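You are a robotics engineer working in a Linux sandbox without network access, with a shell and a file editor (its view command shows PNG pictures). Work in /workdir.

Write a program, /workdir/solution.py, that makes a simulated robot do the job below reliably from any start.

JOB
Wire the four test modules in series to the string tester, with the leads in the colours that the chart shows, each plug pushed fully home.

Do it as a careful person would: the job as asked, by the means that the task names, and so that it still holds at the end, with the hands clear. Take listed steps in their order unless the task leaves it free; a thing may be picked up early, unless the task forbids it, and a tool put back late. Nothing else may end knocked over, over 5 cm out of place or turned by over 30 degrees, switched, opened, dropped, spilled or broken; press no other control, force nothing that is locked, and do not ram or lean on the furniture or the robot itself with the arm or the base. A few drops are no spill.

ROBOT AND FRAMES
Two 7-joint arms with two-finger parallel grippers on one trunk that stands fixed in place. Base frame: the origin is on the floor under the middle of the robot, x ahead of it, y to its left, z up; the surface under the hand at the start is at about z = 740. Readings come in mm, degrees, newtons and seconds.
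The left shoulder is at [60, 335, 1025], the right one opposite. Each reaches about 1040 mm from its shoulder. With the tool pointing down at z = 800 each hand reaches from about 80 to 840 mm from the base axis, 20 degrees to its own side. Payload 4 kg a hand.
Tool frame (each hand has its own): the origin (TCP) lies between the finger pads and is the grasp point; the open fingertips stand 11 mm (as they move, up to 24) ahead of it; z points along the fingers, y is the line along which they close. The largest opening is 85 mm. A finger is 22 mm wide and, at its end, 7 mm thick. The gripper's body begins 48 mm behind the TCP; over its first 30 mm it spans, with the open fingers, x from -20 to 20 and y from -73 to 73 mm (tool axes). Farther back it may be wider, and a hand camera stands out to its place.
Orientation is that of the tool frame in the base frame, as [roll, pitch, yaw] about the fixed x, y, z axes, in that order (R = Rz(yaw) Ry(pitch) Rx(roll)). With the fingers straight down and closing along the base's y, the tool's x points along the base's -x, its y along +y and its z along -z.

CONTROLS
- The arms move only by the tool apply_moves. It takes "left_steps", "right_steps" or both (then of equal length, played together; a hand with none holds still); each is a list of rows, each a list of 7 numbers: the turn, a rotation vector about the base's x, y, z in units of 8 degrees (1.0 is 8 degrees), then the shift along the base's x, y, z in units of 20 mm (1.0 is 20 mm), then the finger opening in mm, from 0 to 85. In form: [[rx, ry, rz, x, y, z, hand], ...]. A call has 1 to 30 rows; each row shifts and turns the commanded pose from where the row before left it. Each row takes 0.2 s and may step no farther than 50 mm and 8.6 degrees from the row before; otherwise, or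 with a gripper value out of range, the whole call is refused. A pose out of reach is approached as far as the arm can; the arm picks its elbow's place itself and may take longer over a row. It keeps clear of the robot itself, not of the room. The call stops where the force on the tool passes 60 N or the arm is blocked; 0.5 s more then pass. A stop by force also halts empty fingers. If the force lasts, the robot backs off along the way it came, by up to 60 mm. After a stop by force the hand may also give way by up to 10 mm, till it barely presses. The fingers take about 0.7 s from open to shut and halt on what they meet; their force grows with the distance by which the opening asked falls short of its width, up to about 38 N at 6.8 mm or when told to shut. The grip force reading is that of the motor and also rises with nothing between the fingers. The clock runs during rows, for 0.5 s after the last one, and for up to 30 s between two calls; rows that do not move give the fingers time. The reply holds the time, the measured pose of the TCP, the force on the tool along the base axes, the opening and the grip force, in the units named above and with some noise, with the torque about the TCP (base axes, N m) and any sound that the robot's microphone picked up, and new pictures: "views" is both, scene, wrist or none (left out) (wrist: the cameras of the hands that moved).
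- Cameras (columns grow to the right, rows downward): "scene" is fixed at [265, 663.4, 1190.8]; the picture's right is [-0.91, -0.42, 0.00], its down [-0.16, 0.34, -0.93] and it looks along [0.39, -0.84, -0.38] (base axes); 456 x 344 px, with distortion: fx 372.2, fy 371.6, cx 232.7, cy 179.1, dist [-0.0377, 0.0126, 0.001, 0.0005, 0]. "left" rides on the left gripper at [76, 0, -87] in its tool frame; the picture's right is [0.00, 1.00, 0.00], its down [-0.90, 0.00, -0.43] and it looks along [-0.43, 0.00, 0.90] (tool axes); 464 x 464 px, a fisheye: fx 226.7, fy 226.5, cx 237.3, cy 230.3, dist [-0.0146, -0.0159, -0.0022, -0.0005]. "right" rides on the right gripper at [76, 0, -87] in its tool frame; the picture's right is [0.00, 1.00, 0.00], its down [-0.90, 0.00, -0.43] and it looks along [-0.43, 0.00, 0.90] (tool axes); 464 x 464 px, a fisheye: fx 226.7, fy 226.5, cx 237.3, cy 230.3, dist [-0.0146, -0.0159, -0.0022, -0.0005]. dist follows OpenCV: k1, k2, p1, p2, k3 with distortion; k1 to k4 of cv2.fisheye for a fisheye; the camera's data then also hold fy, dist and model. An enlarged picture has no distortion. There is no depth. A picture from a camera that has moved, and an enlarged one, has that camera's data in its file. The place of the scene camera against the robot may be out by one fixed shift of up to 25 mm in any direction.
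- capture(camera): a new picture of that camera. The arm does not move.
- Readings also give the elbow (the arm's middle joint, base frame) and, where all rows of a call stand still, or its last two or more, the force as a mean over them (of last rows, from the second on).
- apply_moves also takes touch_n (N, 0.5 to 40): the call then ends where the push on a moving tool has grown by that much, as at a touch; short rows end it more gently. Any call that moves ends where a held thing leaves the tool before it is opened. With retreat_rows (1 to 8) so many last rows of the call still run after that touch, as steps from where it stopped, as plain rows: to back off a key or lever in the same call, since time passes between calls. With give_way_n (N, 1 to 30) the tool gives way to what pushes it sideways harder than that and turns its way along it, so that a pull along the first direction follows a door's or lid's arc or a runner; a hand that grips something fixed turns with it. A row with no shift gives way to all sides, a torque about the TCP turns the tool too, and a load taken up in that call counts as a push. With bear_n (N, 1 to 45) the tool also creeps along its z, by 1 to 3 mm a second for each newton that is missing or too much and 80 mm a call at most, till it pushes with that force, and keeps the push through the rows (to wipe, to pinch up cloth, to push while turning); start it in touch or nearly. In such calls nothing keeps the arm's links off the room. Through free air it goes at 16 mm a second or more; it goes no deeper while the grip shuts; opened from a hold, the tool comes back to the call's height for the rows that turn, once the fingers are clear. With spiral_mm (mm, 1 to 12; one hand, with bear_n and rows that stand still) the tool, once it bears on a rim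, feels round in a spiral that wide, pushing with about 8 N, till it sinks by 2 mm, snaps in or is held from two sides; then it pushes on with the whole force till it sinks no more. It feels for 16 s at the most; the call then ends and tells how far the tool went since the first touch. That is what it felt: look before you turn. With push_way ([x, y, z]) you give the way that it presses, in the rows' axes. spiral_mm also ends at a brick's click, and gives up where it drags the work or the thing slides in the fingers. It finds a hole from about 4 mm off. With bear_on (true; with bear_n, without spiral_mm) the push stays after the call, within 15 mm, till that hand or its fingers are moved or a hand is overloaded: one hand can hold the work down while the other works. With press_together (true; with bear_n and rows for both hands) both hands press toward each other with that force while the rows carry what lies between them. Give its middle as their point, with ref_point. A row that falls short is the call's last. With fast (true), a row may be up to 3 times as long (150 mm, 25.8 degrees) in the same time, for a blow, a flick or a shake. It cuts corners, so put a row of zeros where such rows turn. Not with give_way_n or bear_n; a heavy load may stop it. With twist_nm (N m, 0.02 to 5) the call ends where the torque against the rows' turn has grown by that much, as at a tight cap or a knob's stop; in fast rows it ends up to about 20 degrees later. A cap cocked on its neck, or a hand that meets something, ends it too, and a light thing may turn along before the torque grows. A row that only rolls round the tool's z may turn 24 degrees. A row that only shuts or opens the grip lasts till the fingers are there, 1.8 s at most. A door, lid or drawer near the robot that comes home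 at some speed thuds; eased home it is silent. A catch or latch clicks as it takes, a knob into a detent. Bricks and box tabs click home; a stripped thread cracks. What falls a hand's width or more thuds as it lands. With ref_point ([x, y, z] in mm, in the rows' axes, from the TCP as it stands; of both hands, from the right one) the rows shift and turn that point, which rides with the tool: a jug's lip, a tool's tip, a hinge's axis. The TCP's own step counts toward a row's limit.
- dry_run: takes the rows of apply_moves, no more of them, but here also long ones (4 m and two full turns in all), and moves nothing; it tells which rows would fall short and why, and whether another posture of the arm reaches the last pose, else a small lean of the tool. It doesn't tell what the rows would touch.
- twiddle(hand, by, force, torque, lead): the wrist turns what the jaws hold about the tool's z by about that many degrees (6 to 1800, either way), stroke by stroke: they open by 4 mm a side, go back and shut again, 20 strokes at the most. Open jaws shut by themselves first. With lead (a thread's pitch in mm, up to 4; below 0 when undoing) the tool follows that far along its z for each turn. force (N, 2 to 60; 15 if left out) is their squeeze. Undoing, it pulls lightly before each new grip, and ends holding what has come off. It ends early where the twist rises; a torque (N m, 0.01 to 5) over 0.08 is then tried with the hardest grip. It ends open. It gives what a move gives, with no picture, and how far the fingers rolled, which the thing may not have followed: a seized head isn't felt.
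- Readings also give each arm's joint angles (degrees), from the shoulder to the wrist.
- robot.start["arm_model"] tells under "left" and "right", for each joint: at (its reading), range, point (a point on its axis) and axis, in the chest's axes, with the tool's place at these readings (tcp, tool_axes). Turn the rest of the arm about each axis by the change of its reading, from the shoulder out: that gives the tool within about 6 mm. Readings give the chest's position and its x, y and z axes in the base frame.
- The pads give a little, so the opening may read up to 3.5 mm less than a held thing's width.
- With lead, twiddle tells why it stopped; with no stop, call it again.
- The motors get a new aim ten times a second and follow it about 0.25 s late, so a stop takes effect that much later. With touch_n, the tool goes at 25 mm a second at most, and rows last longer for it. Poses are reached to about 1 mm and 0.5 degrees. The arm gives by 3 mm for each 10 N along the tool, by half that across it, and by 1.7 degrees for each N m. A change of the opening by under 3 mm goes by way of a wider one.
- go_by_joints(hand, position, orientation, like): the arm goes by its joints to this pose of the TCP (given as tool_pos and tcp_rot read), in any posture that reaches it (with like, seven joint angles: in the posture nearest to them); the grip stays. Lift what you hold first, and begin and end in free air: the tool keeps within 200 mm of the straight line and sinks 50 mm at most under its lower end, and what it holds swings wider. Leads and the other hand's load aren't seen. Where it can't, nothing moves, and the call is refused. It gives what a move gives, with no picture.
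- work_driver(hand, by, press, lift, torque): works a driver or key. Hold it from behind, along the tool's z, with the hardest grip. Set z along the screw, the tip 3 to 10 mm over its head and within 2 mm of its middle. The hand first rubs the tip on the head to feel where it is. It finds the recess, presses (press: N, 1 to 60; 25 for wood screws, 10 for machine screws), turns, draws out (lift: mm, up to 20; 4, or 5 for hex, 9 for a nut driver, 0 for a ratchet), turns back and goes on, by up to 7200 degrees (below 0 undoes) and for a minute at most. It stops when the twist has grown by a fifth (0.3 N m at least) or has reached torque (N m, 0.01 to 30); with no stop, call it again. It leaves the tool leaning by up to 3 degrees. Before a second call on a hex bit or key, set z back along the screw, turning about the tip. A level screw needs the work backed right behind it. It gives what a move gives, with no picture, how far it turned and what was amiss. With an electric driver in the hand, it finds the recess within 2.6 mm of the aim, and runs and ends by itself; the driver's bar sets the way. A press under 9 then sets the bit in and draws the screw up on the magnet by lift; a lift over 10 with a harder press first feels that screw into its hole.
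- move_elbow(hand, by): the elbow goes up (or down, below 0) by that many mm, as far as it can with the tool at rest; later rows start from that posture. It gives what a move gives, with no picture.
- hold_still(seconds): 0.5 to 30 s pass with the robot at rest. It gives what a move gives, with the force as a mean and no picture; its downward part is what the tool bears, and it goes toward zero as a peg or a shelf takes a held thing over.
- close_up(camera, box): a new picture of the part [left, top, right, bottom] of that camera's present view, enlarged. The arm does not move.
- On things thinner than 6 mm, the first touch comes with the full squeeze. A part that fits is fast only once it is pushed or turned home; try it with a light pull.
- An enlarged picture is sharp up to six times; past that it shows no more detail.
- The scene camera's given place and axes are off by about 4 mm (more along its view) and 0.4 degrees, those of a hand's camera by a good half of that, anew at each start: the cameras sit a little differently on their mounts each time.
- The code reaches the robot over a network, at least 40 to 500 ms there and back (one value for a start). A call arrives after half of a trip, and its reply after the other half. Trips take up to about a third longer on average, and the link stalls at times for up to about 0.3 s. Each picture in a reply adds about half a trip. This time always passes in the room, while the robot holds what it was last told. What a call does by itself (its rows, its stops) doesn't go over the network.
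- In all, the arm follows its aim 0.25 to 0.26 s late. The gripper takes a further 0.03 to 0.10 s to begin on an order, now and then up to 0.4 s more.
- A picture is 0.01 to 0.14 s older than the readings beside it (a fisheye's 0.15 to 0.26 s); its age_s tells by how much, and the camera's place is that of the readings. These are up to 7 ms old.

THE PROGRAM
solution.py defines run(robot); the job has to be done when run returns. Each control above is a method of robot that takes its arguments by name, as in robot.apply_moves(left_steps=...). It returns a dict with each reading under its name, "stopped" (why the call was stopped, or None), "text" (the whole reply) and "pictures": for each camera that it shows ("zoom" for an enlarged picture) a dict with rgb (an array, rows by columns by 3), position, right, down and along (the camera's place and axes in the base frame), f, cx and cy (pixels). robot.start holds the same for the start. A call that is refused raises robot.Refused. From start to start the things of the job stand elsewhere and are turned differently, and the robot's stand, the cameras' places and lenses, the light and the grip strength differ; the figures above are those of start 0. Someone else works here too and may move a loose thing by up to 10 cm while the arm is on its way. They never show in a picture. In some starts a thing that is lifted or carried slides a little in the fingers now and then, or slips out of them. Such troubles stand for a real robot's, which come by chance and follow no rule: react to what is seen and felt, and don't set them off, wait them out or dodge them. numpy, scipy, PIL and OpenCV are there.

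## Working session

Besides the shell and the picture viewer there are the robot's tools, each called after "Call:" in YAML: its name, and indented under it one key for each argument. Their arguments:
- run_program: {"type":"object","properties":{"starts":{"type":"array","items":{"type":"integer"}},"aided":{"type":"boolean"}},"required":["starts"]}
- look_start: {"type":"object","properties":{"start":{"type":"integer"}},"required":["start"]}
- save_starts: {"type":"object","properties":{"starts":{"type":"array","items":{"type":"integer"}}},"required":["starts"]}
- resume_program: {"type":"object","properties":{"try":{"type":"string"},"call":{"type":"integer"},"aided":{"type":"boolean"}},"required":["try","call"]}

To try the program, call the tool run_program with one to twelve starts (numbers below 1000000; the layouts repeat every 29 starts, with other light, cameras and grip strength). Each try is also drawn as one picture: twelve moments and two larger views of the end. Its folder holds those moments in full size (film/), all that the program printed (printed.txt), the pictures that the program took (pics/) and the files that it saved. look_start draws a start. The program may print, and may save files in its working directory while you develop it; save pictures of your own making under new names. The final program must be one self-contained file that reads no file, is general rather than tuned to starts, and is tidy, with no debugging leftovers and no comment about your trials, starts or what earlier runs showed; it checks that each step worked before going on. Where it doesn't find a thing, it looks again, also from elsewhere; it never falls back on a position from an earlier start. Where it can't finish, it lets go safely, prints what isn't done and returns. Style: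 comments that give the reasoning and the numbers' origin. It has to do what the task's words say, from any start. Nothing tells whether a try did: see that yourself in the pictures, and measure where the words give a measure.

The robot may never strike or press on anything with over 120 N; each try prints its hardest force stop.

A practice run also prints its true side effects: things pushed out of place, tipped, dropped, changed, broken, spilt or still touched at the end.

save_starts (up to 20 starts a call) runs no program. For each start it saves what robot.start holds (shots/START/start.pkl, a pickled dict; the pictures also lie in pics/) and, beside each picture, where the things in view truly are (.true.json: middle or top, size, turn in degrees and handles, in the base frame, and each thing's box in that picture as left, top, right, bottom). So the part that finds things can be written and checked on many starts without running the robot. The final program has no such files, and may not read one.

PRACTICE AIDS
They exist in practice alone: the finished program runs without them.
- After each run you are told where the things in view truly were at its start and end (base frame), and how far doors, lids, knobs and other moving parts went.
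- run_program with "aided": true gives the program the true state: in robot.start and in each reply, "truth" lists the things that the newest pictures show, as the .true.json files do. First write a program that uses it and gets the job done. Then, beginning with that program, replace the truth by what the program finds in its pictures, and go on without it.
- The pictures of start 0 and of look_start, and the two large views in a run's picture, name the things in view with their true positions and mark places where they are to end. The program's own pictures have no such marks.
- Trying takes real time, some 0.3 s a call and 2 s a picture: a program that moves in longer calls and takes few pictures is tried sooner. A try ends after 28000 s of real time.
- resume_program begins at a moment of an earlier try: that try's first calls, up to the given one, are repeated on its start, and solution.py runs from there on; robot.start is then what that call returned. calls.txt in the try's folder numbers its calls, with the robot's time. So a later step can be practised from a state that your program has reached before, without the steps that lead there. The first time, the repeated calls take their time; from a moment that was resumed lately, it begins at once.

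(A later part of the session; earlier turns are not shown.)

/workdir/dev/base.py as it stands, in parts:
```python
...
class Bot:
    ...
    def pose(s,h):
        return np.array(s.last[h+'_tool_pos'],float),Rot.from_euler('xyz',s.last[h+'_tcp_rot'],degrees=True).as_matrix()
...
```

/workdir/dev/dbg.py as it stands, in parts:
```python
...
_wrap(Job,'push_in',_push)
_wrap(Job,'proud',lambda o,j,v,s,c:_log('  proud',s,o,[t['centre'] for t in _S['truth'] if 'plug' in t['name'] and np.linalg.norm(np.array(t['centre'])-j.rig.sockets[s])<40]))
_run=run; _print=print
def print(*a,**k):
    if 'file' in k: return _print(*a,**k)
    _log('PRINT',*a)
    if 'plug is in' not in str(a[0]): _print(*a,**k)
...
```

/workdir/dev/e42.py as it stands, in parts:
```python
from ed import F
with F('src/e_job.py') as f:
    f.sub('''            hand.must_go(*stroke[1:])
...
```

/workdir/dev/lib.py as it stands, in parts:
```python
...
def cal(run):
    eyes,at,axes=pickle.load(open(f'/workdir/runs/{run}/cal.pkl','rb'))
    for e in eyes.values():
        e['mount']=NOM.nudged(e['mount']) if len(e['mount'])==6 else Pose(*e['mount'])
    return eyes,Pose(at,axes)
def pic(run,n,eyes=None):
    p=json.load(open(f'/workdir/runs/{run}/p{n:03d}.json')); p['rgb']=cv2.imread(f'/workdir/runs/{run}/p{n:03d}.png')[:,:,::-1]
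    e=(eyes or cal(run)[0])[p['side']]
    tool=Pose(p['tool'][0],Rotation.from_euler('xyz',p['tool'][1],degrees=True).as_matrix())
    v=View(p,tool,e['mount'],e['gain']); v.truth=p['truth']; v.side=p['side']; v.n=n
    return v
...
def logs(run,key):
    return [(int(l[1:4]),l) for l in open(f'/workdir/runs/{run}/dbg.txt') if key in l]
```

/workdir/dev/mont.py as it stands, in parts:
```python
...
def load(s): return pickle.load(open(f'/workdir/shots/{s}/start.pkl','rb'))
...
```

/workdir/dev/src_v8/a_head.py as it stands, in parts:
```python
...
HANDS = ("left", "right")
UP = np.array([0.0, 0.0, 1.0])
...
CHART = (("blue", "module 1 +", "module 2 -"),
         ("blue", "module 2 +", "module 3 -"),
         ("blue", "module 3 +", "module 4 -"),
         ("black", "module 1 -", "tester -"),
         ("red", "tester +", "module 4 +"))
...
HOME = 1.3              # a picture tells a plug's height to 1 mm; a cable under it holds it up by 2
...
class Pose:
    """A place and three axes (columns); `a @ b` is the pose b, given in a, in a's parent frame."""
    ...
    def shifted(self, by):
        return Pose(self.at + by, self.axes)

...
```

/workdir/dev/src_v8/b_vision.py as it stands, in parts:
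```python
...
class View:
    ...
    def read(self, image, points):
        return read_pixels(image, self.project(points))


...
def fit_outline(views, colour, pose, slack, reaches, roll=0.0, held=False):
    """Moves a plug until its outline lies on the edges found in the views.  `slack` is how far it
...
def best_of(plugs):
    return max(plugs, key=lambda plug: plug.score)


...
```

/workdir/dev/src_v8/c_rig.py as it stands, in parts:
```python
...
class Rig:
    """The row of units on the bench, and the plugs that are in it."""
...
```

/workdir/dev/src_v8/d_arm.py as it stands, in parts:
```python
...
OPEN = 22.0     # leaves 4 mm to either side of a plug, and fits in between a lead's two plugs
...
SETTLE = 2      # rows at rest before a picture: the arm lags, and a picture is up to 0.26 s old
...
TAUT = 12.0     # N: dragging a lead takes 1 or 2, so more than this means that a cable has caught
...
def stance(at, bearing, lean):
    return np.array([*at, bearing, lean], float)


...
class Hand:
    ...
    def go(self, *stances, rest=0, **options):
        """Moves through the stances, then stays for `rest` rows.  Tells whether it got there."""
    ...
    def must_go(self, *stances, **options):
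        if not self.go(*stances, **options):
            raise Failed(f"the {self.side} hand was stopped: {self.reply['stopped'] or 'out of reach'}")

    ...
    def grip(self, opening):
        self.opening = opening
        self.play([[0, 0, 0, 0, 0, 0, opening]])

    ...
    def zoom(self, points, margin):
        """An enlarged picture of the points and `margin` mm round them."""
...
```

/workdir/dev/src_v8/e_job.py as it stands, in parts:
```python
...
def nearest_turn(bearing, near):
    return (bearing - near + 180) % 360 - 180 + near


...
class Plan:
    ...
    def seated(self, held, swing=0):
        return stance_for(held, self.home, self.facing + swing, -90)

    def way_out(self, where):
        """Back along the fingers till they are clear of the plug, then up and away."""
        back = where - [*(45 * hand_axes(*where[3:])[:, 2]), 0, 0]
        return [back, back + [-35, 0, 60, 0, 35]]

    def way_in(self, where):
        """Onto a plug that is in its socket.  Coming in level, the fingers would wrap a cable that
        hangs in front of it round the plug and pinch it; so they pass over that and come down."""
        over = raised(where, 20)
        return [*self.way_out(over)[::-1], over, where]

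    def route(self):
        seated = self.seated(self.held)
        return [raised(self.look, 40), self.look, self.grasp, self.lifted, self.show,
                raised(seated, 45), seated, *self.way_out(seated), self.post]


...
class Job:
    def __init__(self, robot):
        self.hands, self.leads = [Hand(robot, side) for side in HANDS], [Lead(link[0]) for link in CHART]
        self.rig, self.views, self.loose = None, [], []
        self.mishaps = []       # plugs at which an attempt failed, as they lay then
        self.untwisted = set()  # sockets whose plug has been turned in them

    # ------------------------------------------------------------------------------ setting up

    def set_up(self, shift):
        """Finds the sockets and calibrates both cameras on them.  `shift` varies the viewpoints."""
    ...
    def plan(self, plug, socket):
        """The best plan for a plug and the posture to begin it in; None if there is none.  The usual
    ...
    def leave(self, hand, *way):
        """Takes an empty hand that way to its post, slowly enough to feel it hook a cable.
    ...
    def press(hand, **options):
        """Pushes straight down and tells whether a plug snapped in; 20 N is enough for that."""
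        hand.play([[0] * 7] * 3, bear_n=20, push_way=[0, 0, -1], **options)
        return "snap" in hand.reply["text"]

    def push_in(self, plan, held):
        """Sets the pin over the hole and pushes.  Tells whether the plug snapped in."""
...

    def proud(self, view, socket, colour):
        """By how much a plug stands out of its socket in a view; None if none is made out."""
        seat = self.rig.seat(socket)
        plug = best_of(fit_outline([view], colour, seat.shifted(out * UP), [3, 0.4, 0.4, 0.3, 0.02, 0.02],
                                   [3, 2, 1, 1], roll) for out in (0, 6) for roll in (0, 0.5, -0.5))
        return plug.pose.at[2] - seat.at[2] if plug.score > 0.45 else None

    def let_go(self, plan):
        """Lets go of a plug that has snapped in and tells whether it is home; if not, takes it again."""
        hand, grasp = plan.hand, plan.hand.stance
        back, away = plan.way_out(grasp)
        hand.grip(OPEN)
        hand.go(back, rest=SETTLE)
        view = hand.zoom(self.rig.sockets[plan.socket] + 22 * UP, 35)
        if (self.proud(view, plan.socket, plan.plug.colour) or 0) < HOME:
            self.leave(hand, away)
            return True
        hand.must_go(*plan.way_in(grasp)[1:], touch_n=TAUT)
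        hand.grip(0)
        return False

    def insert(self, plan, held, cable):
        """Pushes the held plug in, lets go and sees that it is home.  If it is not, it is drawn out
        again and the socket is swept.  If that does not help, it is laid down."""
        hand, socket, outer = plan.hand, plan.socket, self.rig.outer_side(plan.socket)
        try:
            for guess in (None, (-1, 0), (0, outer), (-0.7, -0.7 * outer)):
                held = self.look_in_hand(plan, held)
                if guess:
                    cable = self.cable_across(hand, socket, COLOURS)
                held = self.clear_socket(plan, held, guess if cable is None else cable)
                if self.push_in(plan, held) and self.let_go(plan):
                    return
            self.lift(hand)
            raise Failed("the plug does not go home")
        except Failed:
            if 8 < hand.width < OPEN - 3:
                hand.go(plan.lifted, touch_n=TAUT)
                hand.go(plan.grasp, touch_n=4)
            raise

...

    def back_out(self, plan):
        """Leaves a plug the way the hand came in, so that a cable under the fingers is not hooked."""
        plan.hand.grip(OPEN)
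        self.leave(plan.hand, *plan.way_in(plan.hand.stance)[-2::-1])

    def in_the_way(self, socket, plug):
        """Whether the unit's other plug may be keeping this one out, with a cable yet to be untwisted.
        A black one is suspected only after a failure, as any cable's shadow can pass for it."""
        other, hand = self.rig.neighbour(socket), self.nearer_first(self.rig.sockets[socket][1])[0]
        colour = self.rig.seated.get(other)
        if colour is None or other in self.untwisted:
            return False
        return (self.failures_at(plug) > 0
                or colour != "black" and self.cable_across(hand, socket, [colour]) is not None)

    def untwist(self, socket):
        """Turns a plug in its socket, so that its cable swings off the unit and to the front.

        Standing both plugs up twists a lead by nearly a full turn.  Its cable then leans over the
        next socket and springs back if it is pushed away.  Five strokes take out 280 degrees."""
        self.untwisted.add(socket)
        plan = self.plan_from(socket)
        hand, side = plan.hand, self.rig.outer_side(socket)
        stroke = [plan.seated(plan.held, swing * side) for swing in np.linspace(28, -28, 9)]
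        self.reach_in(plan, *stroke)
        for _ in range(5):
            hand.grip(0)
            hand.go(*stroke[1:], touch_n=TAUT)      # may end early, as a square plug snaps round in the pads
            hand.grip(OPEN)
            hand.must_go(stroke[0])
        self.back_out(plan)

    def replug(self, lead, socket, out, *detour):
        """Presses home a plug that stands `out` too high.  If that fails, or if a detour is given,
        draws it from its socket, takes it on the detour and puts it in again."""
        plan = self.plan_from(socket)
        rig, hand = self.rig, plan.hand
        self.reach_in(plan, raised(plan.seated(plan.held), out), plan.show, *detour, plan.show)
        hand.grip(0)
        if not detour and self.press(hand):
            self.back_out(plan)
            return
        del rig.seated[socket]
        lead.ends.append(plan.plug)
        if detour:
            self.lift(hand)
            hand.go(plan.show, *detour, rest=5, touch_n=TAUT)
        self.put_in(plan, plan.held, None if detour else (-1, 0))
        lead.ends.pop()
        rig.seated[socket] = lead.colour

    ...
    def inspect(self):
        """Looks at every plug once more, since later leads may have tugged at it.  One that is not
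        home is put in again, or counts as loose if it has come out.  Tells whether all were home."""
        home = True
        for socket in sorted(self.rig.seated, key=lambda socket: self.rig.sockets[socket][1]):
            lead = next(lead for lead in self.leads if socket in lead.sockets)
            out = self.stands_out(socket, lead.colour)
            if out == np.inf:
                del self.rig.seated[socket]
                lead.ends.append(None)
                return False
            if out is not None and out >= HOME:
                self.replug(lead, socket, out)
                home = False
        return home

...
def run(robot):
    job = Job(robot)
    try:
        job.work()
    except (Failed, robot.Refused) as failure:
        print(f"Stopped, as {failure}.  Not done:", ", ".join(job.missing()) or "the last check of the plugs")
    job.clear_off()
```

Call:
resume_program:
  try: "052_start329"
  call: 366
  aided: true

```text
start 329: the program ran to its end; ended at 828 s after 1 calls; force stops 0; side effects: none; picture: runs/053_start329/film.png
truly, at the start (base frame, mm): black tester lead middle [492.0, 124.0, 744.0]; black banana plug middle [501.0, 271.0, 747.0], turned -3.0 degrees; black banana plug middle [543.0, 255.0, 747.0], turned 1.0 degrees; red tester lead middle [552.0, 24.0, 746.0]; red banana plug middle [553.0, -119.0, 747.0], turned -61.0 degrees; red banana plug middle [606.0, -107.0, 747.0], turned 20.0 degrees; blue link lead middle [634.0, 303.0, 743.0]; blue banana plug middle [580.0, 413.0, 747.0], turned 159.0 degrees; blue banana plug middle [620.0, 425.0, 747.0], turned 91.0 degrees; blue link lead middle [620.0, -32.0, 748.0]; blue banana plug middle [634.0, 90.0, 747.0], turned 142.0 degrees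; blue banana plug middle [674.0, 77.0, 747.0], turned 143.0 degrees; blue link lead middle [656.0, -133.0, 743.0]; blue banana plug middle [587.0, -230.0, 747.0], turned 114.0 degrees; blue banana plug middle [621.0, -252.0, 747.0], turned 27.0 degrees
truly, at the end (base frame, mm): black tester lead middle [723.0, 197.0, 802.0]; black banana plug middle [748.0, 365.0, 790.0], turned -1.0 degrees; black banana plug middle [748.0, 120.0, 790.0], turned -19.0 degrees; red tester lead middle [722.0, 8.0, 814.0]; red banana plug middle [748.0, -175.0, 790.0], turned -174.0 degrees; red banana plug middle [748.0, 70.0, 790.0], turned -172.0 degrees; blue link lead middle [734.0, 314.0, 802.0]; blue banana plug middle [748.0, 415.0, 790.0], turned 86.0 degrees; blue banana plug middle [748.0, 275.0, 790.0], turned -179.0 degrees; blue link lead middle [725.0, 71.0, 804.0]; blue banana plug middle [748.0, 225.0, 790.0], turned 22.0 degrees; blue banana plug middle [748.0, -35.0, 790.0], turned -4.0 degrees; blue link lead middle [723.0, -139.0, 796.0]; blue banana plug middle [748.0, -225.0, 790.0], turned 74.0 degrees; blue banana plug middle [748.0, -85.0, 790.0], turned -178.0 degrees; corner cap middle [567.0, -450.0, 747.0], turned 4.0 degrees
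827.7
black banana plug [748.0, 365.0, 790.0]
black banana plug [748.0, 120.0, 790.0]
red banana plug [748.0, -175.0, 790.0]
red banana plug [748.0, 70.0, 790.0]
blue banana plug [748.0, 415.0, 790.0]
blue banana plug [748.0, 275.0, 790.0]
blue banana plug [748.0, 225.0, 790.0]
blue banana plug [748.0, -35.0, 790.0]
blue banana plug [748.0, -225.0, 790.0]
blue banana plug [748.0, -85.0, 790.0]
```

```bash
cd /workdir && cp dev/final_v8.py solution.py && md5sum solution.py && sed -n 111,166p solution.py && sed -n 275,376p solution.py && sed -n 519,528p solution.py
```

```text
d6fa7d58772633ef3ede009e4c27ab49  solution.py
class View:
    """One picture of a hand's camera.  Its pose is worked out from the tool's, because the place
    that comes with a picture wanders by a millimetre against that."""

    def __init__(self, picture, tool, mount, gain):
        self.tool, self.pose = tool, tool @ mount
        self.focal = np.array([picture["f"], picture.get("fy", picture["f"])])
        self.centre = np.array([picture["cx"], picture["cy"]])
        self.bend = picture["dist"] if picture.get("model") == "fisheye" else None
        self.rgb = (np.asarray(picture["rgb"], float) * gain).astype(np.float32)
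        self.tints = {}

    def project(self, points):
        x, y, z = np.moveaxis(self.pose.local(points), -1, 0)
        if self.bend is None:
            scale = 1 / np.maximum(z, 1e-3)
        else:
            r = np.hypot(x, y) + 1e-9
            angle = np.arctan2(r, z)
            scale = angle * np.polyval([*self.bend[::-1], 1.0], angle ** 2) / r
        return np.stack([x * scale, y * scale], -1) * self.focal + self.centre

    def shows(self, points):
        """Whether points are in the picture and not behind the nearly shut fingers, which stand up
        to 4 degrees under the camera's axis, with their knuckles lower down at both sides."""
        x, y, z = np.moveaxis(self.pose.local(points), -1, 0)
        pixel = self.project(points)
        return ((pixel > 1).all(-1) & (pixel < np.array(self.rgb.shape[1::-1]) - 2).all(-1)
                & (np.hypot(x, y) < 1.8 * z) & (y < 0.06 * z + 0.5 * np.maximum(0, abs(x) - 0.25 * z)))

    def mm_per_pixel(self, point):
        return np.linalg.norm(point - self.pose.at) / self.focal[0]

    def tint(self, colour):
        """How like a plug of that colour each pixel is.  The figures scale each measure so that,
        in a balanced picture, it is about 0 on the bench and 1 on the plug."""
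        if colour not in self.tints:
            r, g, b = cv2.split(cv2.GaussianBlur(self.rgb, (0, 0), 0.6))
            if colour == "blue":
                tint = (np.minimum(b - r, 2 * (b - g)) / (b + r + 20) + 0.05) / 0.45
            elif colour == "red":
                tint = ((r - np.maximum(g, b)) / (r + g + 20) - 0.05) / 0.36
            elif colour == "dark":
                tint = (350 - r - g) / 200
            elif colour == "disc":
                tint = (170 - g) / 120      # red or black, on the white of a unit's top
            else:
                # Dark, and not merely a dark blue or the beige of a shadow on the bench.
                top = np.maximum(np.maximum(r, g), b)
                tint = (130 - top) / 85 - 2 * np.maximum(0, abs(b - r) / (b + r + 20) - 0.05)
            self.tints[colour] = np.clip(tint, 0, 1.1)
        return self.tints[colour]

    def read(self, image, points):
        return read_pixels(image, self.project(points))

def _rings(part):
    angle = np.linspace(0, 2 * np.pi, 24, endpoint=False)
    round_ = np.column_stack([np.cos(angle), np.sin(angle)])
    return np.vstack([np.column_stack([np.full(24, s), r * np.sign(round_) * abs(round_) ** (2 / n)])
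                      for s, r, n in part])


PLUG_RINGS = {name: _rings(part) for name, part in PLUG_PARTS.items()}


def outline(view, pose, parts):
    """Points of the plug (in its own frame) on its outline in a view, and the outward normals."""
    hulls = {}
    for name, ring in PLUG_RINGS.items():
        pixels = view.project(pose.place(ring)).astype(np.float32)
        order = cv2.convexHull(pixels, returnPoints=False).ravel()
        hulls[name] = (ring[order], pixels[order])
    spacing = max(1.5, min(8.0, 1.2 / view.mm_per_pixel(pose.at)))
    points, normals = [], []
    for name in parts:
        ring, pixels = hulls[name]
        run = np.r_[0, np.cumsum(np.linalg.norm(np.roll(pixels, -1, 0) - pixels, axis=1))]
        for at in np.arange(0, run[-1], spacing):
            i = np.searchsorted(run, at, "right") - 1
            j, share = (i + 1) % len(ring), (at - run[i]) / (run[i + 1] - run[i])
            pixel = pixels[i] + share * (pixels[j] - pixels[i])
            if any(cv2.pointPolygonTest(hull, pixel.tolist(), True) > -0.4 * spacing
                   for other, (_, hull) in hulls.items() if other != name):
                continue
            normal = unit((pixels[j] - pixels[i])[::-1] * [1, -1])
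            points.append(ring[i] + share * (ring[j] - ring[i]))
            normals.append(normal * np.sign(normal @ (pixel - pixels.mean(0))))
    return np.reshape(points, (-1, 3)), np.reshape(normals, (-1, 2))


def find_edges(profiles, offsets):
    """Where each row of `profiles` (the strength of an edge at these offsets) peaks, and how high.
    Nearer peaks are favoured, so that the edges of neighbouring things count for less."""
    favoured = profiles * np.exp(-0.5 * (offsets / offsets[-1]) ** 2)
    rows, i = np.arange(len(profiles)), np.clip(favoured.argmax(1), 1, len(offsets) - 2)
    low, mid, high = (profiles[rows, i + k] for k in (-1, 0, 1))
    vertex = np.clip(0.5 * (low - high) / np.minimum(low - 2 * mid + high, -1e-6), -1, 1)
    return offsets[i] + vertex * (offsets[1] - offsets[0]), mid


def seek_outline(view, colour, pose, reach, held):
    """Looks for the plug's edge within `reach` mm of each point of its outline.  Gives the points,
    their normals, the pixels of the edges and how distinct those are, from 0 to 1."""
    points, normals = outline(view, pose, ("body", "boot", "pin") if held else ("body", "boot"))
    pixels = view.project(pose.place(points))
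    if held:
        # Only the rear stands clear of the pads; of the rest, what is seen between them counts.
        clear = pixels[:, 1] < view.project(view.tool.place(PAD_CORNER))[1] - 4
        shown = clear | (abs(view.tool.local(pose.place(points))[:, 1]) < 5)
    else:
        shown = view.shows(pose.place(points))
    points, normals, pixels = points[shown], normals[shown], pixels[shown]
    scale = view.mm_per_pixel(pose.at)
    offsets = np.linspace(-1, 1, 25) * max(reach / scale, 1.5)
    line = pixels[:, None] + offsets[:, None] * normals[:, None]
    inner, outer = (line + way * normals[:, None] * max(1.2, 0.25 / scale) for way in (-1, 1))
    strength = read_pixels(view.tint(colour), inner) - read_pixels(view.tint(colour), outer)
    if held:
        # At so flat an angle the front and the pin mirror the bench; they are only darker than it.
        front, dark = points[:, 0] > 0, view.tint("dark")
        strength[front] = (read_pixels(dark, inner) - read_pixels(dark, outer))[front]
    shift, drop = find_edges(strength, offsets)
    return points, normals, pixels + shift[:, None] * normals, np.clip(drop / 0.25, 0, 1)


def fit_outline(views, colour, pose, slack, reaches, roll=0.0, held=False):
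    """Moves a plug until its outline lies on the edges found in the views.  `slack` is how far it
    may be off from `pose`: shifts, then turns, in those axes.  The score of the plug that it gives
    is the share of its outline that has an edge just there; its pose leaves the roll out."""
    def posed(step):
        shift, (twist, *swing) = (step * slack)[:3], (step * slack)[3:]
        return pose.nudged([*shift, 0, *swing]).nudged([0, 0, 0, roll + twist, 0, 0])

    step = np.zeros(6)
    for reach in reaches:
        found = [(view, *seek_outline(view, colour, posed(step), reach, held)) for view in views]

        def misses(step):
            moved = posed(step)
            return np.concatenate([((view.project(moved.place(points)) - pixels) * normals).sum(1)
                                   * view.mm_per_pixel(moved.at)
                                   for view, points, normals, pixels, _ in found])

        weights = np.concatenate([f[-1] for f in found])
        # An edge is good to about a pixel; two views agree no better than the arm's 0.3 mm.
        noise = np.concatenate([np.full(len(f[1]), np.hypot(0.3 if len(views) > 1 else 0.2,
                                                            f[0].mm_per_pixel(pose.at))) for f in found])
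        for _ in range(3):
            miss = misses(step)
            slope = np.column_stack([(misses(step + 1e-3 * e) - miss) / 1e-3 for e in np.eye(6)])
            trust = weights / noise ** 2 / (1 + (miss / (0.4 * reach)) ** 2) ** 2
            normal = slope.T @ (slope * trust[:, None]) + np.eye(6)
            step = step - np.linalg.solve(normal, slope.T @ (miss * trust) + step)
    hits = (abs(misses(step)) < 1.3 * noise) & (weights > 0.5)
    score = hits.sum() / max(len(hits), 25 if held else 50)     # a few points in sight prove little
    return Plug(colour, pose.nudged(step * slack * [1, 1, 1, 0, 1, 1]), score)

def vacant(view, seat):
    """Whether the white top of a unit shows where the body of a plug in that seat would hide it."""
    def whiteness(points):
        return view.read(view.rgb, points).min(-1)

    white = np.percentile(whiteness(seat.place([FRONT, 0, 0]) + circle(DISC_RADIUS + 5, 24)), 85)
    body = seat.place([[s, t, 0] for s in range(-16, 3, 2) for t in (-4, 0, 4)])
    return (whiteness(body) > 0.75 * white).mean() > 0.1
```

```bash
cd /workdir/dev && cat > t60.py <<'EOF'
# every 'proud' measurement of the logged runs: measured height, score, true height
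from lib import *
from multiprocessing import Pool
def fit(view,rig,socket,colour):
    seat=rig.seat(socket)
    ps=[fit_outline([view],colour,seat.shifted(out*UP),[3,0.4,0.4,0.3,0.02,0.02],[3,2,1,1],roll) for out in (0,6) for roll in (0,0.5,-0.5)]
    p=best_of(ps)
    fixed=max(fit_outline([view],colour,seat,[0.3,0.4,0.4,0.3,0.02,0.02],[1,1,1],roll).score for roll in (0,0.5,-0.5))
    return p.pose.at[2]-seat.at[2],p.score,fixed
COL={s:l[0] for l in CHART for s in l[1:]}
def one(run):
    res=[]
    try: eyes,row=cal(run)
    except Exception as e: return res
    rig=Rig(row,np.array([1,0,0,1,0,1,0,1,1,0.]))
    for n,l in logs(run,'  proud '):
        m=re.search(r'proud (module \d .|tester .) (\S+) (.*)',l)
        if not m: continue
        try: v=pic(run,n,eyes)
        except Exception: continue
        tz=[t['centre'] for t in (v.truth or []) if 'plug' in t['name'] and np.linalg.norm(np.array(t['centre'])[:2]-rig.sockets[m[1]][:2])<5]
        far=np.linalg.norm(v.pose.at-rig.sockets[m[1]])>230
        res.append((run,n,m[1],COL[m[1]],far,*fit(v,rig,m[1],COL[m[1]]),tz[0][2] if tz else np.nan))
    return res
if __name__=='__main__':
    runs=[r.split('/')[-2] for r in sorted(glob.glob('/workdir/runs/*/cal.pkl')) if int(r.split('/')[-2][:3])>=20]
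    print(len(runs))
    with Pool(os.cpu_count()) as p: R=sum(p.map(one,runs),[])
    pickle.dump(R,open('/tmp/proud.pkl','wb'))
    print(len(R),sum(r[4] for r in R),sum(not np.isnan(r[-1]) for r in R))
    for r in R:
        if r[5]>=1.3 or r[-1]>790.6 or r[6]<=0.45: print(r[0],r[1],r[2],r[3],'far' if r[4] else 'near','out %.1f score %.2f home-score %.2f true %s'%r[5:])
EOF
nproc; OMP_NUM_THREADS=1 OPENBLAS_NUM_THREADS=1 timeout 560 python3 t60.py | cut -c1-120 | tail -90
```

```text
2
55
1165 607 1141
023_start45 277 module 1 - black far out 1.4 score 0.68 home-score 0.66 true 789.0
023_start46 186 module 2 - blue far out 0.3 score 0.03 home-score 0.03 true nan
023_start46 189 module 2 - blue far out 6.3 score 0.03 home-score 0.00 true nan
023_start46 319 module 2 - blue near out 2.8 score 0.82 home-score 0.76 true 790.0
023_start46 350 module 2 - blue near out 1.6 score 0.68 home-score 0.62 true 790.0
023_start46 380 module 2 - blue far out 6.3 score 0.09 home-score 0.00 true nan
023_start46 545 module 2 - blue far out -1.0 score 0.00 home-score 0.00 true nan
023_start46 689 module 1 - black far out 2.3 score 0.75 home-score 0.76 true 790.0
023_start46 691 module 1 - black far out 2.3 score 0.50 home-score 0.44 true 790.0
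023_start48 288 module 1 - black far out 1.9 score 0.67 home-score 0.67 true 790.0
023_start48 290 module 1 - black far out 3.8 score 0.50 home-score 0.45 true 790.0
024_start31 301 module 1 - black far out 2.3 score 0.72 home-score 0.63 true 790.0
024_start31 303 module 1 - black far out 2.5 score 0.44 home-score 0.42 true 790.0
024_start52 99 tester + red far out -4.5 score 0.16 home-score 0.03 true nan
024_start53 316 module 3 + blue far out -1.6 score 0.00 home-score 0.00 true nan
024_start54 188 module 3 - blue far out -3.2 score 0.32 home-score 0.33 true nan
024_start54 307 module 3 - blue far out 0.8 score 0.11 home-score 0.11 true nan
024_start54 357 module 3 - blue far out 2.3 score 0.15 home-score 0.11 true nan
024_start54 388 module 3 - blue near out 0.3 score 0.78 home-score 0.80 true 791.0
024_start54 443 module 2 + blue far out -1.6 score 0.03 home-score 0.00 true nan
024_start54 479 module 3 - blue far out 0.6 score 0.74 home-score 0.70 true 791.0
024_start57 267 module 1 - black far out 1.6 score 0.67 home-score 0.66 true 790.0
024_start57 269 module 1 - black far out 3.1 score 0.50 home-score 0.44 true 790.0
028_start59 262 module 1 + blue far out 1.3 score 0.97 home-score 0.92 true 790.0
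028_start61 226 module 4 + red far out -4.0 score 0.16 home-score 0.03 true nan
028_start64 268 tester + red far out -6.4 score 0.17 home-score 0.03 true nan
028_start65 180 module 3 - blue far out -4.5 score 0.16 home-score 0.08 true nan
028_start65 337 tester - black far out -0.1 score 0.41 home-score 0.40 true 790.0
028_start68 189 module 2 + blue far out -1.9 score 0.02 home-score 0.00 true nan
028_start68 247 module 3 - blue near out 1.8 score 0.80 home-score 0.82 true 793.0
028_start68 408 tester + red far out -5.8 score 0.15 home-score 0.03 true nan
028_start68 431 tester + red far out -6.2 score 0.16 home-score 0.05 true nan
028_start68 483 tester + red far out -6.4 score 0.15 home-score 0.03 true nan
028_start68 507 tester + red far out -5.6 score 0.16 home-score 0.03 true nan
028_start68 532 tester + red far out -7.2 score 0.15 home-score 0.03 true nan
028_start70 293 module 3 + blue near out 1.8 score 0.96 home-score 0.90 true 792.0
028_start70 322 module 3 + blue far out 1.6 score 0.90 home-score 0.90 true 793.0
028_start70 324 module 3 + blue far out 1.9 score 0.82 home-score 0.79 true 793.0
028_start70 327 module 3 + blue far out 1.9 score 0.79 home-score 0.79 true 793.0
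028_start71 228 module 3 - blue far out 2.2 score 0.24 home-score 0.23 true nan
028_start71 311 module 3 - blue far out -1.3 score 0.03 home-score 0.03 true nan
028_start71 426 tester - black far out 4.3 score 0.58 home-score 0.60 true 790.0
034_start73 256 tester - black far out 2.6 score 0.56 home-score 0.55 true 790.0
034_start74 283 module 3 - blue far out -3.1 score 0.05 home-score 0.00 true nan
034_start74 333 module 3 - blue far out 5.0 score 0.02 home-score 0.02 true nan
034_start74 411 tester + red far out 3.1 score 0.70 home-score 0.58 true 791.0
034_start74 413 tester + red far out 1.8 score 0.65 home-score 0.62 true 791.0
034_start74 415 tester + red far out 2.1 score 0.65 home-score 0.60 true 791.0
034_start74 445 module 1 - black far out 1.7 score 0.73 home-score 0.65 true 790.0
034_start74 471 module 1 - black far out 2.0 score 0.79 home-score 0.60 true 790.0
034_start76 330 module 1 - black far out 2.3 score 0.63 home-score 0.67 true 790.0
034_start83 302 module 1 - black far out 1.8 score 0.70 home-score 0.71 true 790.0
037_start122 339 tester - black far out -0.3 score 0.41 home-score 0.38 true 790.0
043_start213 255 tester - black near out 1.7 score 0.92 home-score 0.82 true 792.0
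043_start213 294 tester - black far out 1.8 score 0.53 home-score 0.49 true 792.0
043_start213 299 tester - black far out 1.4 score 0.66 home-score 0.66 true 792.0
043_start216 288 module 1 - black far out 1.5 score 0.71 home-score 0.74 true 790.0
043_start216 290 module 1 - black far out -3.8 score 0.38 home-score 0.36 true 790.0
043_start219 343 module 1 - black far out 1.4 score 0.74 home-score 0.67 true 789.0
043_start220 239 tester - black far out -5.3 score 0.23 home-score 0.11 true nan
```

```bash
cd /workdir && python3 - <<'EOF'
p='src/e_job.py'; s=open(p).read()
def rep(old,new):
    global s
    assert s.count(old)==1,(s.count(old),old)
    s=s.replace(old,new)
rep('''        self.untwisted = set()  # sockets whose plug has been turned in them
''','''        self.untwisted = set()  # sockets whose plug has been turned in them
        self.pressed = set()    # sockets whose plug seemed too high, but is home after a press
''')
rep('''    def proud(self, view, socket, colour):
        """By how much a plug stands out of its socket in a view; None if none is made out."""
''','''    def proud(self, view, socket, colour, clear=0.45):
        """By how much a plug stands out of its socket in a view; None if less than the share `clear`
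        of its outline is made out."""
''')
rep("if plug.score > 0.45 else None","if plug.score > clear else None")
a=s.index('    def let_go(self, plan):'); b=s.index('    def insert(self, plan, held, cable):')
s=s[:a]+'''    def let_go(self, plan, way, **options):
        """Lets go of a plug, looks at it on that way out and tells whether it is home; if it is not,
        takes it again."""
        hand, grasp = plan.hand, plan.hand.stance
        hand.grip(OPEN)
        hand.go(*way[:-1], rest=SETTLE, touch_n=TAUT)
        view = hand.zoom(self.rig.sockets[plan.socket] + 22 * UP, 35)
        if (self.proud(view, plan.socket, plan.plug.colour, **options) or 0) < HOME:
            self.leave(hand, way[-1])
            return True
        hand.must_go(*plan.way_in(grasp)[1:], touch_n=TAUT)
        hand.grip(0)
        return False

'''+s[b:]
rep("if self.push_in(plan, held) and self.let_go(plan):","if self.push_in(plan, held) and self.let_go(plan, plan.way_out(hand.stance)):")
a=s.index('    def back_out(self, plan):'); b=s.index('    def in_the_way(')
s=s[:a]+s[b:]
rep('''            hand.must_go(stroke[0])
        self.back_out(plan)
''','''            hand.must_go(stroke[0])
        self.leave(hand, *plan.way_back(hand.stance))
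''')
rep('''        if not detour and self.press(hand):
            self.back_out(plan)
            return
        del rig.seated[socket]
''','''        if not detour:
            self.press(hand)
            # Cables in front of a plug can make it seem too high, and it may well slip if it is
            # drawn out from under them; so only a view of most of its outline counts against it.
            if self.let_go(plan, plan.way_back(hand.stance), clear=0.75):
                self.pressed.add(socket)
                return
        del rig.seated[socket]
''')
rep('''            if out is not None and out >= HOME:
''','''            # What a press did not change is a cable's edge, up to 4 mm off, taken for the plug's.
            if out is not None and out >= HOME + 4 * (socket in self.pressed):
''')
open(p,'w').write(s)
import glob
p=[f for f in glob.glob('src/*.py') if 'def way_in' in open(f).read()][0]; s=open(p).read()
rep('''    def route(self):
''','''    def way_back(self, where):
        """Off a plug the way the hand came in, so that a cable under the fingers is not hooked."""
        return self.way_in(where)[-2::-1]

    def route(self):
''')
open(p,'w').write(s)
EOF
cat > dev/res2.py <<'EOF'
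# res2.py START cal            -> only calibrates (saves cal.pkl); resume it at call 1
# res2.py START CALRUN         -> all ten plugs count as seated; carries on with the inspection
import sys,pickle,json,subprocess,numpy as np
st=pickle.load(open(f'/workdir/shots/{int(sys.argv[1])%29}/start.pkl','rb'))
keep={k:st[k] for k in ('arm_model','chest position','chest axes')}
js=lambda o:json.dumps(o,default=lambda a:np.asarray(a).tolist())
cal=None if sys.argv[2]=='cal' else pickle.load(open(f'/workdir/runs/{sys.argv[2]}/cal.pkl','rb'))
open('/tmp/res_tail.py','w').write(f'''
_K,_C=_json.loads({js([keep,cal])!r}); _S['verbose']=True
_init=Job.__init__
def _init2(j,r):
    o=dict(r.hold_still(seconds=0.5)); o['pictures']={{s:r.capture(camera=s)['pictures'][s] for s in HANDS}}
    r.start={{**_K,**o}}; _init(j,r)
    for h in j.hands: h.stance[3]=nearest_turn(h.stance[3],360)
    if _C is None:
        j.work=lambda:j.set_up((0,0,0)); return
    for h in j.hands: h.mount=Pose(*_C[0][h.side]['mount']); h.gain=np.array(_C[0][h.side]['gain'])
    j.rig=Rig(Pose(_C[1],_C[2]),np.array([1,0,0,1,0,1,0,1,1,0.]))
    for lead,link in zip(j.leads,CHART):
        lead.ends=[]; lead.sockets=link[1:]
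        for s in link[1:]: j.rig.seated[s]=link[0]
Job.__init__=_init2
''')
subprocess.run(['python3','/workdir/dev/build.py','/workdir/dev/dbg.py','/tmp/res_tail.py']+sys.argv[3:])
EOF
sed -i "s/_wrap(Job,'proud',lambda o,j,v,s,c:/_wrap(Job,'proud',lambda o,j,v,s,c,**k:/" dev/dbg.py
grep -n "back_out" -r src; python3 dev/res2.py 329 cal
```

```text
(no output)
```

Call:
resume_program:
  try: "052_start329"
  call: 1

```text
start 329: the program ran to its end; ended at 55 s after 32 calls; force stops 0; side effects: none; picture: runs/054_start329/film.png
truly, at the start (base frame, mm): black tester lead middle [492.0, 124.0, 744.0]; black banana plug middle [501.0, 271.0, 747.0], turned -3.0 degrees; black banana plug middle [543.0, 255.0, 747.0], turned 1.0 degrees; red tester lead middle [552.0, 24.0, 746.0]; red banana plug middle [553.0, -119.0, 747.0], turned -61.0 degrees; red banana plug middle [606.0, -107.0, 747.0], turned 20.0 degrees; blue link lead middle [634.0, 303.0, 743.0]; blue banana plug middle [580.0, 413.0, 747.0], turned 159.0 degrees; blue banana plug middle [620.0, 425.0, 747.0], turned 91.0 degrees; blue link lead middle [620.0, -32.0, 748.0]; blue banana plug middle [634.0, 90.0, 747.0], turned 142.0 degrees; blue banana plug middle [674.0, 77.0, 747.0], turned 143.0 degrees; blue link lead middle [656.0, -133.0, 743.0]; blue banana plug middle [587.0, -230.0, 747.0], turned 114.0 degrees; blue banana plug middle [621.0, -252.0, 747.0], turned 27.0 degrees
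truly, at the end (base frame, mm): black tester lead middle [492.0, 124.0, 744.0]; black banana plug middle [501.0, 271.0, 747.0], turned -3.0 degrees; black banana plug middle [543.0, 255.0, 747.0], turned 1.0 degrees; red tester lead middle [552.0, 24.0, 746.0]; red banana plug middle [553.0, -119.0, 747.0], turned -61.0 degrees; red banana plug middle [606.0, -107.0, 747.0], turned 20.0 degrees; blue link lead middle [634.0, 303.0, 743.0]; blue banana plug middle [580.0, 413.0, 747.0], turned 159.0 degrees; blue banana plug middle [620.0, 425.0, 747.0], turned 91.0 degrees; blue link lead middle [620.0, -32.0, 748.0]; blue banana plug middle [634.0, 90.0, 747.0], turned 142.0 degrees; blue banana plug middle [674.0, 77.0, 747.0], turned 143.0 degrees; blue link lead middle [656.0, -133.0, 743.0]; blue banana plug middle [587.0, -230.0, 747.0], turned 114.0 degrees; blue banana plug middle [621.0, -252.0, 747.0], turned 27.0 degrees; corner cap middle [567.0, -450.0, 747.0], turned 4.0 degrees
real 44
```

```bash
cd /workdir && r=$(ls runs | tail -1) && echo $r && grep -E "rig|cal " runs/$r/dbg.txt | cut -c1-260 && python3 dev/res2.py 329 $r
```

```text
054_start329
[  9    24s    17r]    joints right [-12.  22. -40. 101.  21.  56. -36.] -> [-11.  21. -38. 101.  19.  56. -34.]
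[ 29    54s    42r] cal 16 [0.14 0.13 0.22 0.2  0.06 0.05 0.15 0.08 0.04 0.08 0.12 0.03 0.02 0.02 0.07 0.03]
[ 29    54s    42r] rig [748.09  95.   776.42] [0.   0.   0.02] [array([ 0.23, -0.79,  0.49]), array([ 2.74,  0.87, -4.27])] {'1 +': 414, '1 -': 364, '2 +': 224, '2 -': 274, 'r +': 69, 'r -': 119, '3 +': -85, '3 -': -35, '4 +': -175, '4 -': -225}
```

Call:
resume_program:
  try: "052_start329"
  call: 366
  aided: true

```text
start 329: the program ran to its end; ended at 881 s after 42 calls; force stops 0; side effects: none; picture: runs/055_start329/film.png
truly, at the start (base frame, mm): black tester lead middle [492.0, 124.0, 744.0]; black banana plug middle [501.0, 271.0, 747.0], turned -3.0 degrees; black banana plug middle [543.0, 255.0, 747.0], turned 1.0 degrees; red tester lead middle [552.0, 24.0, 746.0]; red banana plug middle [553.0, -119.0, 747.0], turned -61.0 degrees; red banana plug middle [606.0, -107.0, 747.0], turned 20.0 degrees; blue link lead middle [634.0, 303.0, 743.0]; blue banana plug middle [580.0, 413.0, 747.0], turned 159.0 degrees; blue banana plug middle [620.0, 425.0, 747.0], turned 91.0 degrees; blue link lead middle [620.0, -32.0, 748.0]; blue banana plug middle [634.0, 90.0, 747.0], turned 142.0 degrees; blue banana plug middle [674.0, 77.0, 747.0], turned 143.0 degrees; blue link lead middle [656.0, -133.0, 743.0]; blue banana plug middle [587.0, -230.0, 747.0], turned 114.0 degrees; blue banana plug middle [621.0, -252.0, 747.0], turned 27.0 degrees
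truly, at the end (base frame, mm): black tester lead middle [723.0, 197.0, 802.0]; black banana plug middle [748.0, 365.0, 790.0], turned -1.0 degrees; black banana plug middle [748.0, 120.0, 790.0], turned -19.0 degrees; red tester lead middle [722.0, 8.0, 814.0]; red banana plug middle [748.0, -175.0, 790.0], turned -174.0 degrees; red banana plug middle [748.0, 70.0, 790.0], turned -172.0 degrees; blue link lead middle [734.0, 314.0, 802.0]; blue banana plug middle [748.0, 415.0, 790.0], turned 86.0 degrees; blue banana plug middle [748.0, 275.0, 790.0], turned -179.0 degrees; blue link lead middle [725.0, 71.0, 804.0]; blue banana plug middle [748.0, 225.0, 790.0], turned 22.0 degrees; blue banana plug middle [748.0, -35.0, 790.0], turned -4.0 degrees; blue link lead middle [723.0, -139.0, 796.0]; blue banana plug middle [748.0, -225.0, 790.0], turned 74.0 degrees; blue banana plug middle [748.0, -85.0, 790.0], turned -178.0 degrees; corner cap middle [567.0, -450.0, 747.0], turned 4.0 degrees
real 47
```

```bash
cd /workdir && cp dev/final_v8.py solution.py && r=$(ls runs | tail -1) && echo $r && grep -E "proud|REPLUG|INSPECT|PRINT|>>" runs/$r/dbg.txt | cut -c1-150
```

```text
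055_start329
[  5   832s     5r]   proud module 4 - -0.5308822515075917 [[748.0, -225.0, 790.0]]
[  8   837s     9r]   proud module 4 + -0.249602583383421 [[748.0, -175.0, 790.0]]
[ 11   841s    12r]   proud module 3 + -0.20260483419872344 [[748.0, -85.0, 790.0]]
[ 14   844s    15r]   proud module 3 - -0.8502632540978539 [[748.0, -35.0, 790.0]]
[ 17   848s    18r]   proud tester + -1.098866881184449 [[748.0, 70.0, 790.0]]
[ 20   854s    22r]   proud tester - None [[748.0, 120.0, 790.0]]
[ 23   858s    25r]   proud tester - None [[748.0, 120.0, 790.0]]
[ 25   860s    27r]   proud tester - None [[748.0, 120.0, 790.0]]
[ 27   862s    29r]   proud module 2 + -0.422041563046605 [[748.0, 225.0, 790.0]]
[ 29   864s    31r]   proud module 2 - -0.13610478735324705 [[748.0, 275.0, 790.0]]
[ 31   866s    33r]   proud module 1 - 1.8501180622921538 [[748.0, 365.0, 790.0]]
[ 33   868s    35r]   proud module 1 - 3.206760465158254 [[748.0, 365.0, 790.0]]
[ 35   870s    37r]   proud module 1 - -0.058655212195958484 [[748.0, 365.0, 790.0]]
[ 37   872s    39r]   proud module 1 + -0.5593124895395931 [[748.0, 415.0, 790.0]]
[ 37   872s    39r] INSPECT True
```

```bash
cd /workdir && cat > /tmp/force.py <<'EOF'
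_so=Job.stands_out
def _so2(j,s,c):
    o=_so(j,s,c)
    return 2.5 if c=='black' and o!=np.inf else o
Job.stands_out=_so2
EOF
python3 dev/res2.py 329 054_start329 /tmp/force.py; grep -E "proud|REPLUG|INSPECT" runs/043_start213/dbg.txt | tail -14 | cut -c1-90; head -3 runs/044_start213/calls.txt; wc -l runs/044_start213/calls.txt;  head -4 runs/044_start213/dbg.txt | cut -c1-100
```

```text
[255   614s   894r]   proud tester - 1.7438715764432118 [[748.0, 120.0, 792.0]]
[278   668s  1019r]   proud module 1 - -0.2812578534063732 [[748.0, 365.0, 790.0]]
[281   682s  1033r]   proud module 4 - 0.4674037094578125 [[748.0, -225.0, 790.0]]
[283   684s  1036r]   proud module 4 + 0.1124605385406312 [[748.0, -175.0, 790.0]]
[285   687s  1039r]   proud module 3 + 0.3959339965778099 [[748.0, -85.0, 790.0]]
[288   690s  1043r]   proud module 3 - -0.7969467237245453 [[748.0, -35.0, 790.0]]
[291   695s  1049r]   proud tester + 0.4687420851761317 [[748.0, 70.0, 790.0]]
[294   702s  1056r]   proud tester - 1.7647356792991786 [[748.0, 120.0, 792.0]]
[299   714s  1068r]   proud tester - 1.43880431122534 [[748.0, 120.0, 792.0]]
[301   717s  1071r]   proud module 2 + -1.0081695279087626 [[748.0, 225.0, 790.0]]
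[303   719s  1073r]   proud module 2 - -0.7385692969630782 [[748.0, 275.0, 789.0]]
[305   722s  1076r]   proud module 1 - -0.7616364100701958 [[748.0, 365.0, 790.0]]
[307   724s  1079r]   proud module 1 + -0.7581835030471211 [[748.0, 415.0, 790.0]]
[307   724s  1079r] INSPECT True
1 5.7 s apply_moves
2 6.0 s capture
3 7.9 s apply_moves
333 runs/044_start213/calls.txt
[  4   575s   840r]      mv 3 [538.4, 304.7, 970.9] F [0.3, 0.0, 0.0] w 22.0
[  5   577s   842r]      mv 3 [537.2, -115.0, 971.4] F [0.0, -0.6, 0.9] w 21.5
[  7   577s   845r] survey black[538.5 171.3 746.9] b115 p0 s0.95 err[ 0.5  0.3 -0.1]; black[608.4 1
[  7   577s   845r] NEXT black[608.4 196.7 746.9] b104 p0 s0.90 err[ 0.4  1.7 -0.1] tester - clutter
```

Call:
resume_program:
  try: "052_start329"
  call: 366
  aided: true

```text
start 329: the program ran to its end; ended at 991 s after 74 calls; force stops 0; side effects: none; picture: runs/056_start329/film.png
truly, at the start (base frame, mm): black tester lead middle [492.0, 124.0, 744.0]; black banana plug middle [501.0, 271.0, 747.0], turned -3.0 degrees; black banana plug middle [543.0, 255.0, 747.0], turned 1.0 degrees; red tester lead middle [552.0, 24.0, 746.0]; red banana plug middle [553.0, -119.0, 747.0], turned -61.0 degrees; red banana plug middle [606.0, -107.0, 747.0], turned 20.0 degrees; blue link lead middle [634.0, 303.0, 743.0]; blue banana plug middle [580.0, 413.0, 747.0], turned 159.0 degrees; blue banana plug middle [620.0, 425.0, 747.0], turned 91.0 degrees; blue link lead middle [620.0, -32.0, 748.0]; blue banana plug middle [634.0, 90.0, 747.0], turned 142.0 degrees; blue banana plug middle [674.0, 77.0, 747.0], turned 143.0 degrees; blue link lead middle [656.0, -133.0, 743.0]; blue banana plug middle [587.0, -230.0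, 747.0], turned 114.0 degrees; blue banana plug middle [621.0, -252.0, 747.0], turned 27.0 degrees
truly, at the end (base frame, mm): black tester lead middle [722.0, 197.0, 801.0]; black banana plug middle [748.0, 365.0, 789.0], turned -1.0 degrees; black banana plug middle [748.0, 120.0, 790.0], turned 3.0 degrees; red tester lead middle [721.0, 7.0, 812.0]; red banana plug middle [748.0, -175.0, 790.0], turned -174.0 degrees; red banana plug middle [748.0, 70.0, 790.0], turned -172.0 degrees; blue link lead middle [735.0, 315.0, 801.0]; blue banana plug middle [748.0, 415.0, 790.0], turned 86.0 degrees; blue banana plug middle [748.0, 275.0, 790.0], turned -179.0 degrees; blue link lead middle [723.0, 72.0, 804.0]; blue banana plug middle [748.0, 225.0, 790.0], turned 22.0 degrees; blue banana plug middle [748.0, -35.0, 790.0], turned -4.0 degrees; blue link lead middle [723.0, -139.0, 796.0]; blue banana plug middle [748.0, -225.0, 790.0], turned 74.0 degrees; blue banana plug middle [748.0, -85.0, 790.0], turned -178.0 degrees; corner cap middle [567.0, -450.0, 747.0], turned 4.0 degrees
replug
replug
real 190
```

```bash
cd /workdir && cp dev/final_v8.py solution.py && r=$(ls runs | tail -1) && echo $r && grep -E "proud (tester -|module 1 -)|REPLUG|INSPECT|PRINT|>>" runs/$r/dbg.txt | cut -c1-130
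```

```text
056_start329
[ 20   854s    23r]   proud tester - -0.8593738864443594 [[748.0, 120.0, 790.0]]
[ 27   880s    74r]   proud tester - None [[748.0, 120.0, 790.0]]
[ 28   894s    85r]   REPLUG tester -
[ 34   900s    94r]   proud module 1 - 0.3260376911076719 [[748.0, 365.0, 790.0]]
[ 42   933s   130r]   proud module 1 - None [[748.0, 365.0, 789.0]]
[ 43   943s   136r]   REPLUG module 1 -
[ 45   946s   139r] INSPECT False
[ 59   965s   163r]   proud tester - -0.3471710330292126 [[748.0, 120.0, 790.0]]
[ 65   970s   170r]   proud module 1 - -0.16185707940041993 [[748.0, 365.0, 789.0]]
[ 67   972s   172r] INSPECT True
```

```bash
cd /workdir && sed -n 277,282p runs/043_start213/calls.txt && python3 dev/res2.py 213 043_start213
```

```text
277 668.3 s apply_moves
278 668.6 s close_up
279 679.2 s apply_moves
280 682.1 s apply_moves
281 682.5 s close_up
282 684.4 s apply_moves
```

Call:
resume_program:
  try: "043_start213"
  call: 279
  aided: true

```text
start 213: the program ran to its end; ended at 844 s after 76 calls; force stops 0; side effects: none; picture: runs/057_start213/film.png
truly, at the start (base frame, mm): black tester lead middle [492.0, 124.0, 744.0]; black banana plug middle [501.0, 271.0, 747.0], turned -3.0 degrees; black banana plug middle [543.0, 255.0, 747.0], turned 1.0 degrees; red tester lead middle [552.0, 24.0, 746.0]; red banana plug middle [553.0, -119.0, 747.0], turned -61.0 degrees; red banana plug middle [606.0, -107.0, 747.0], turned 20.0 degrees; blue link lead middle [634.0, 303.0, 743.0]; blue banana plug middle [580.0, 413.0, 747.0], turned 159.0 degrees; blue banana plug middle [620.0, 425.0, 747.0], turned 91.0 degrees; blue link lead middle [620.0, -32.0, 748.0]; blue banana plug middle [634.0, 90.0, 747.0], turned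 142.0 degrees; blue banana plug middle [674.0, 77.0, 747.0], turned 143.0 degrees; blue link lead middle [656.0, -133.0, 743.0]; blue banana plug middle [587.0, -230.0, 747.0], turned 114.0 degrees; blue banana plug middle [621.0, -252.0, 747.0], turned 27.0 degrees; corner cap middle [567.0, -450.0, 747.0], turned 4.0 degrees
truly, at the end (base frame, mm): black tester lead middle [729.0, 181.0, 821.0]; black banana plug middle [748.0, 365.0, 790.0], turned 25.0 degrees; black banana plug middle [748.0, 120.0, 793.0], turned -14.0 degrees; red tester lead middle [726.0, -5.0, 812.0]; red banana plug middle [748.0, -175.0, 790.0], turned -1.0 degrees; red banana plug middle [748.0, 70.0, 790.0], turned 0.0 degrees; blue link lead middle [734.0, 313.0, 801.0]; blue banana plug middle [748.0, 415.0, 790.0], turned 89.0 degrees; blue banana plug middle [748.0, 275.0, 789.0], turned 1.0 degrees; blue link lead middle [747.0, 82.0, 805.0]; blue banana plug middle [748.0, 225.0, 790.0], turned 66.0 degrees; blue banana plug middle [748.0, -35.0, 790.0], turned 0.0 degrees; blue link lead middle [724.0, -140.0, 796.0]; blue banana plug middle [748.0, -225.0, 790.0], turned 87.0 degrees; blue banana plug middle [748.0, -85.0, 790.0], turned -179.0 degrees; corner cap middle [567.0, -450.0, 747.0], turned 4.0 degrees
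replug
real 710
```

```bash
cd /workdir && cp dev/final_v8.py solution.py && r=$(ls runs | tail -1) && echo $r && grep -E "proud (tester -)|REPLUG|INSPECT|PRINT|>>|SWEEP|push " runs/$r/dbg.txt | cut -c1-130
```

```text
057_start213
[ 18   704s   626r]   proud tester - 1.5833880815519024 [[748.0, 120.0, 792.0]]
[ 23   716s   632r]   proud tester - 2.262962740383159 [[748.0, 120.0, 792.0]]
[ 25   719s   634r]   proud tester - 1.5190452367933176 [[748.0, 120.0, 792.0]]
[ 33   759s   660r]   proud tester - None [[748.0, 120.0, 793.0]]
[ 34   773s   666r]   REPLUG tester -
[ 42   783s   673r] INSPECT False
[ 56   805s   687r]   proud tester - 2.4462913800372235 [[748.0, 120.0, 793.0]]
[ 61   820s   694r]   proud tester - 2.792076897790025 [[748.0, 120.0, 793.0]]
[ 63   823s   696r]   proud tester - 2.658730120702444 [[748.0, 120.0, 793.0]]
[ 71   832s   703r] INSPECT True
```

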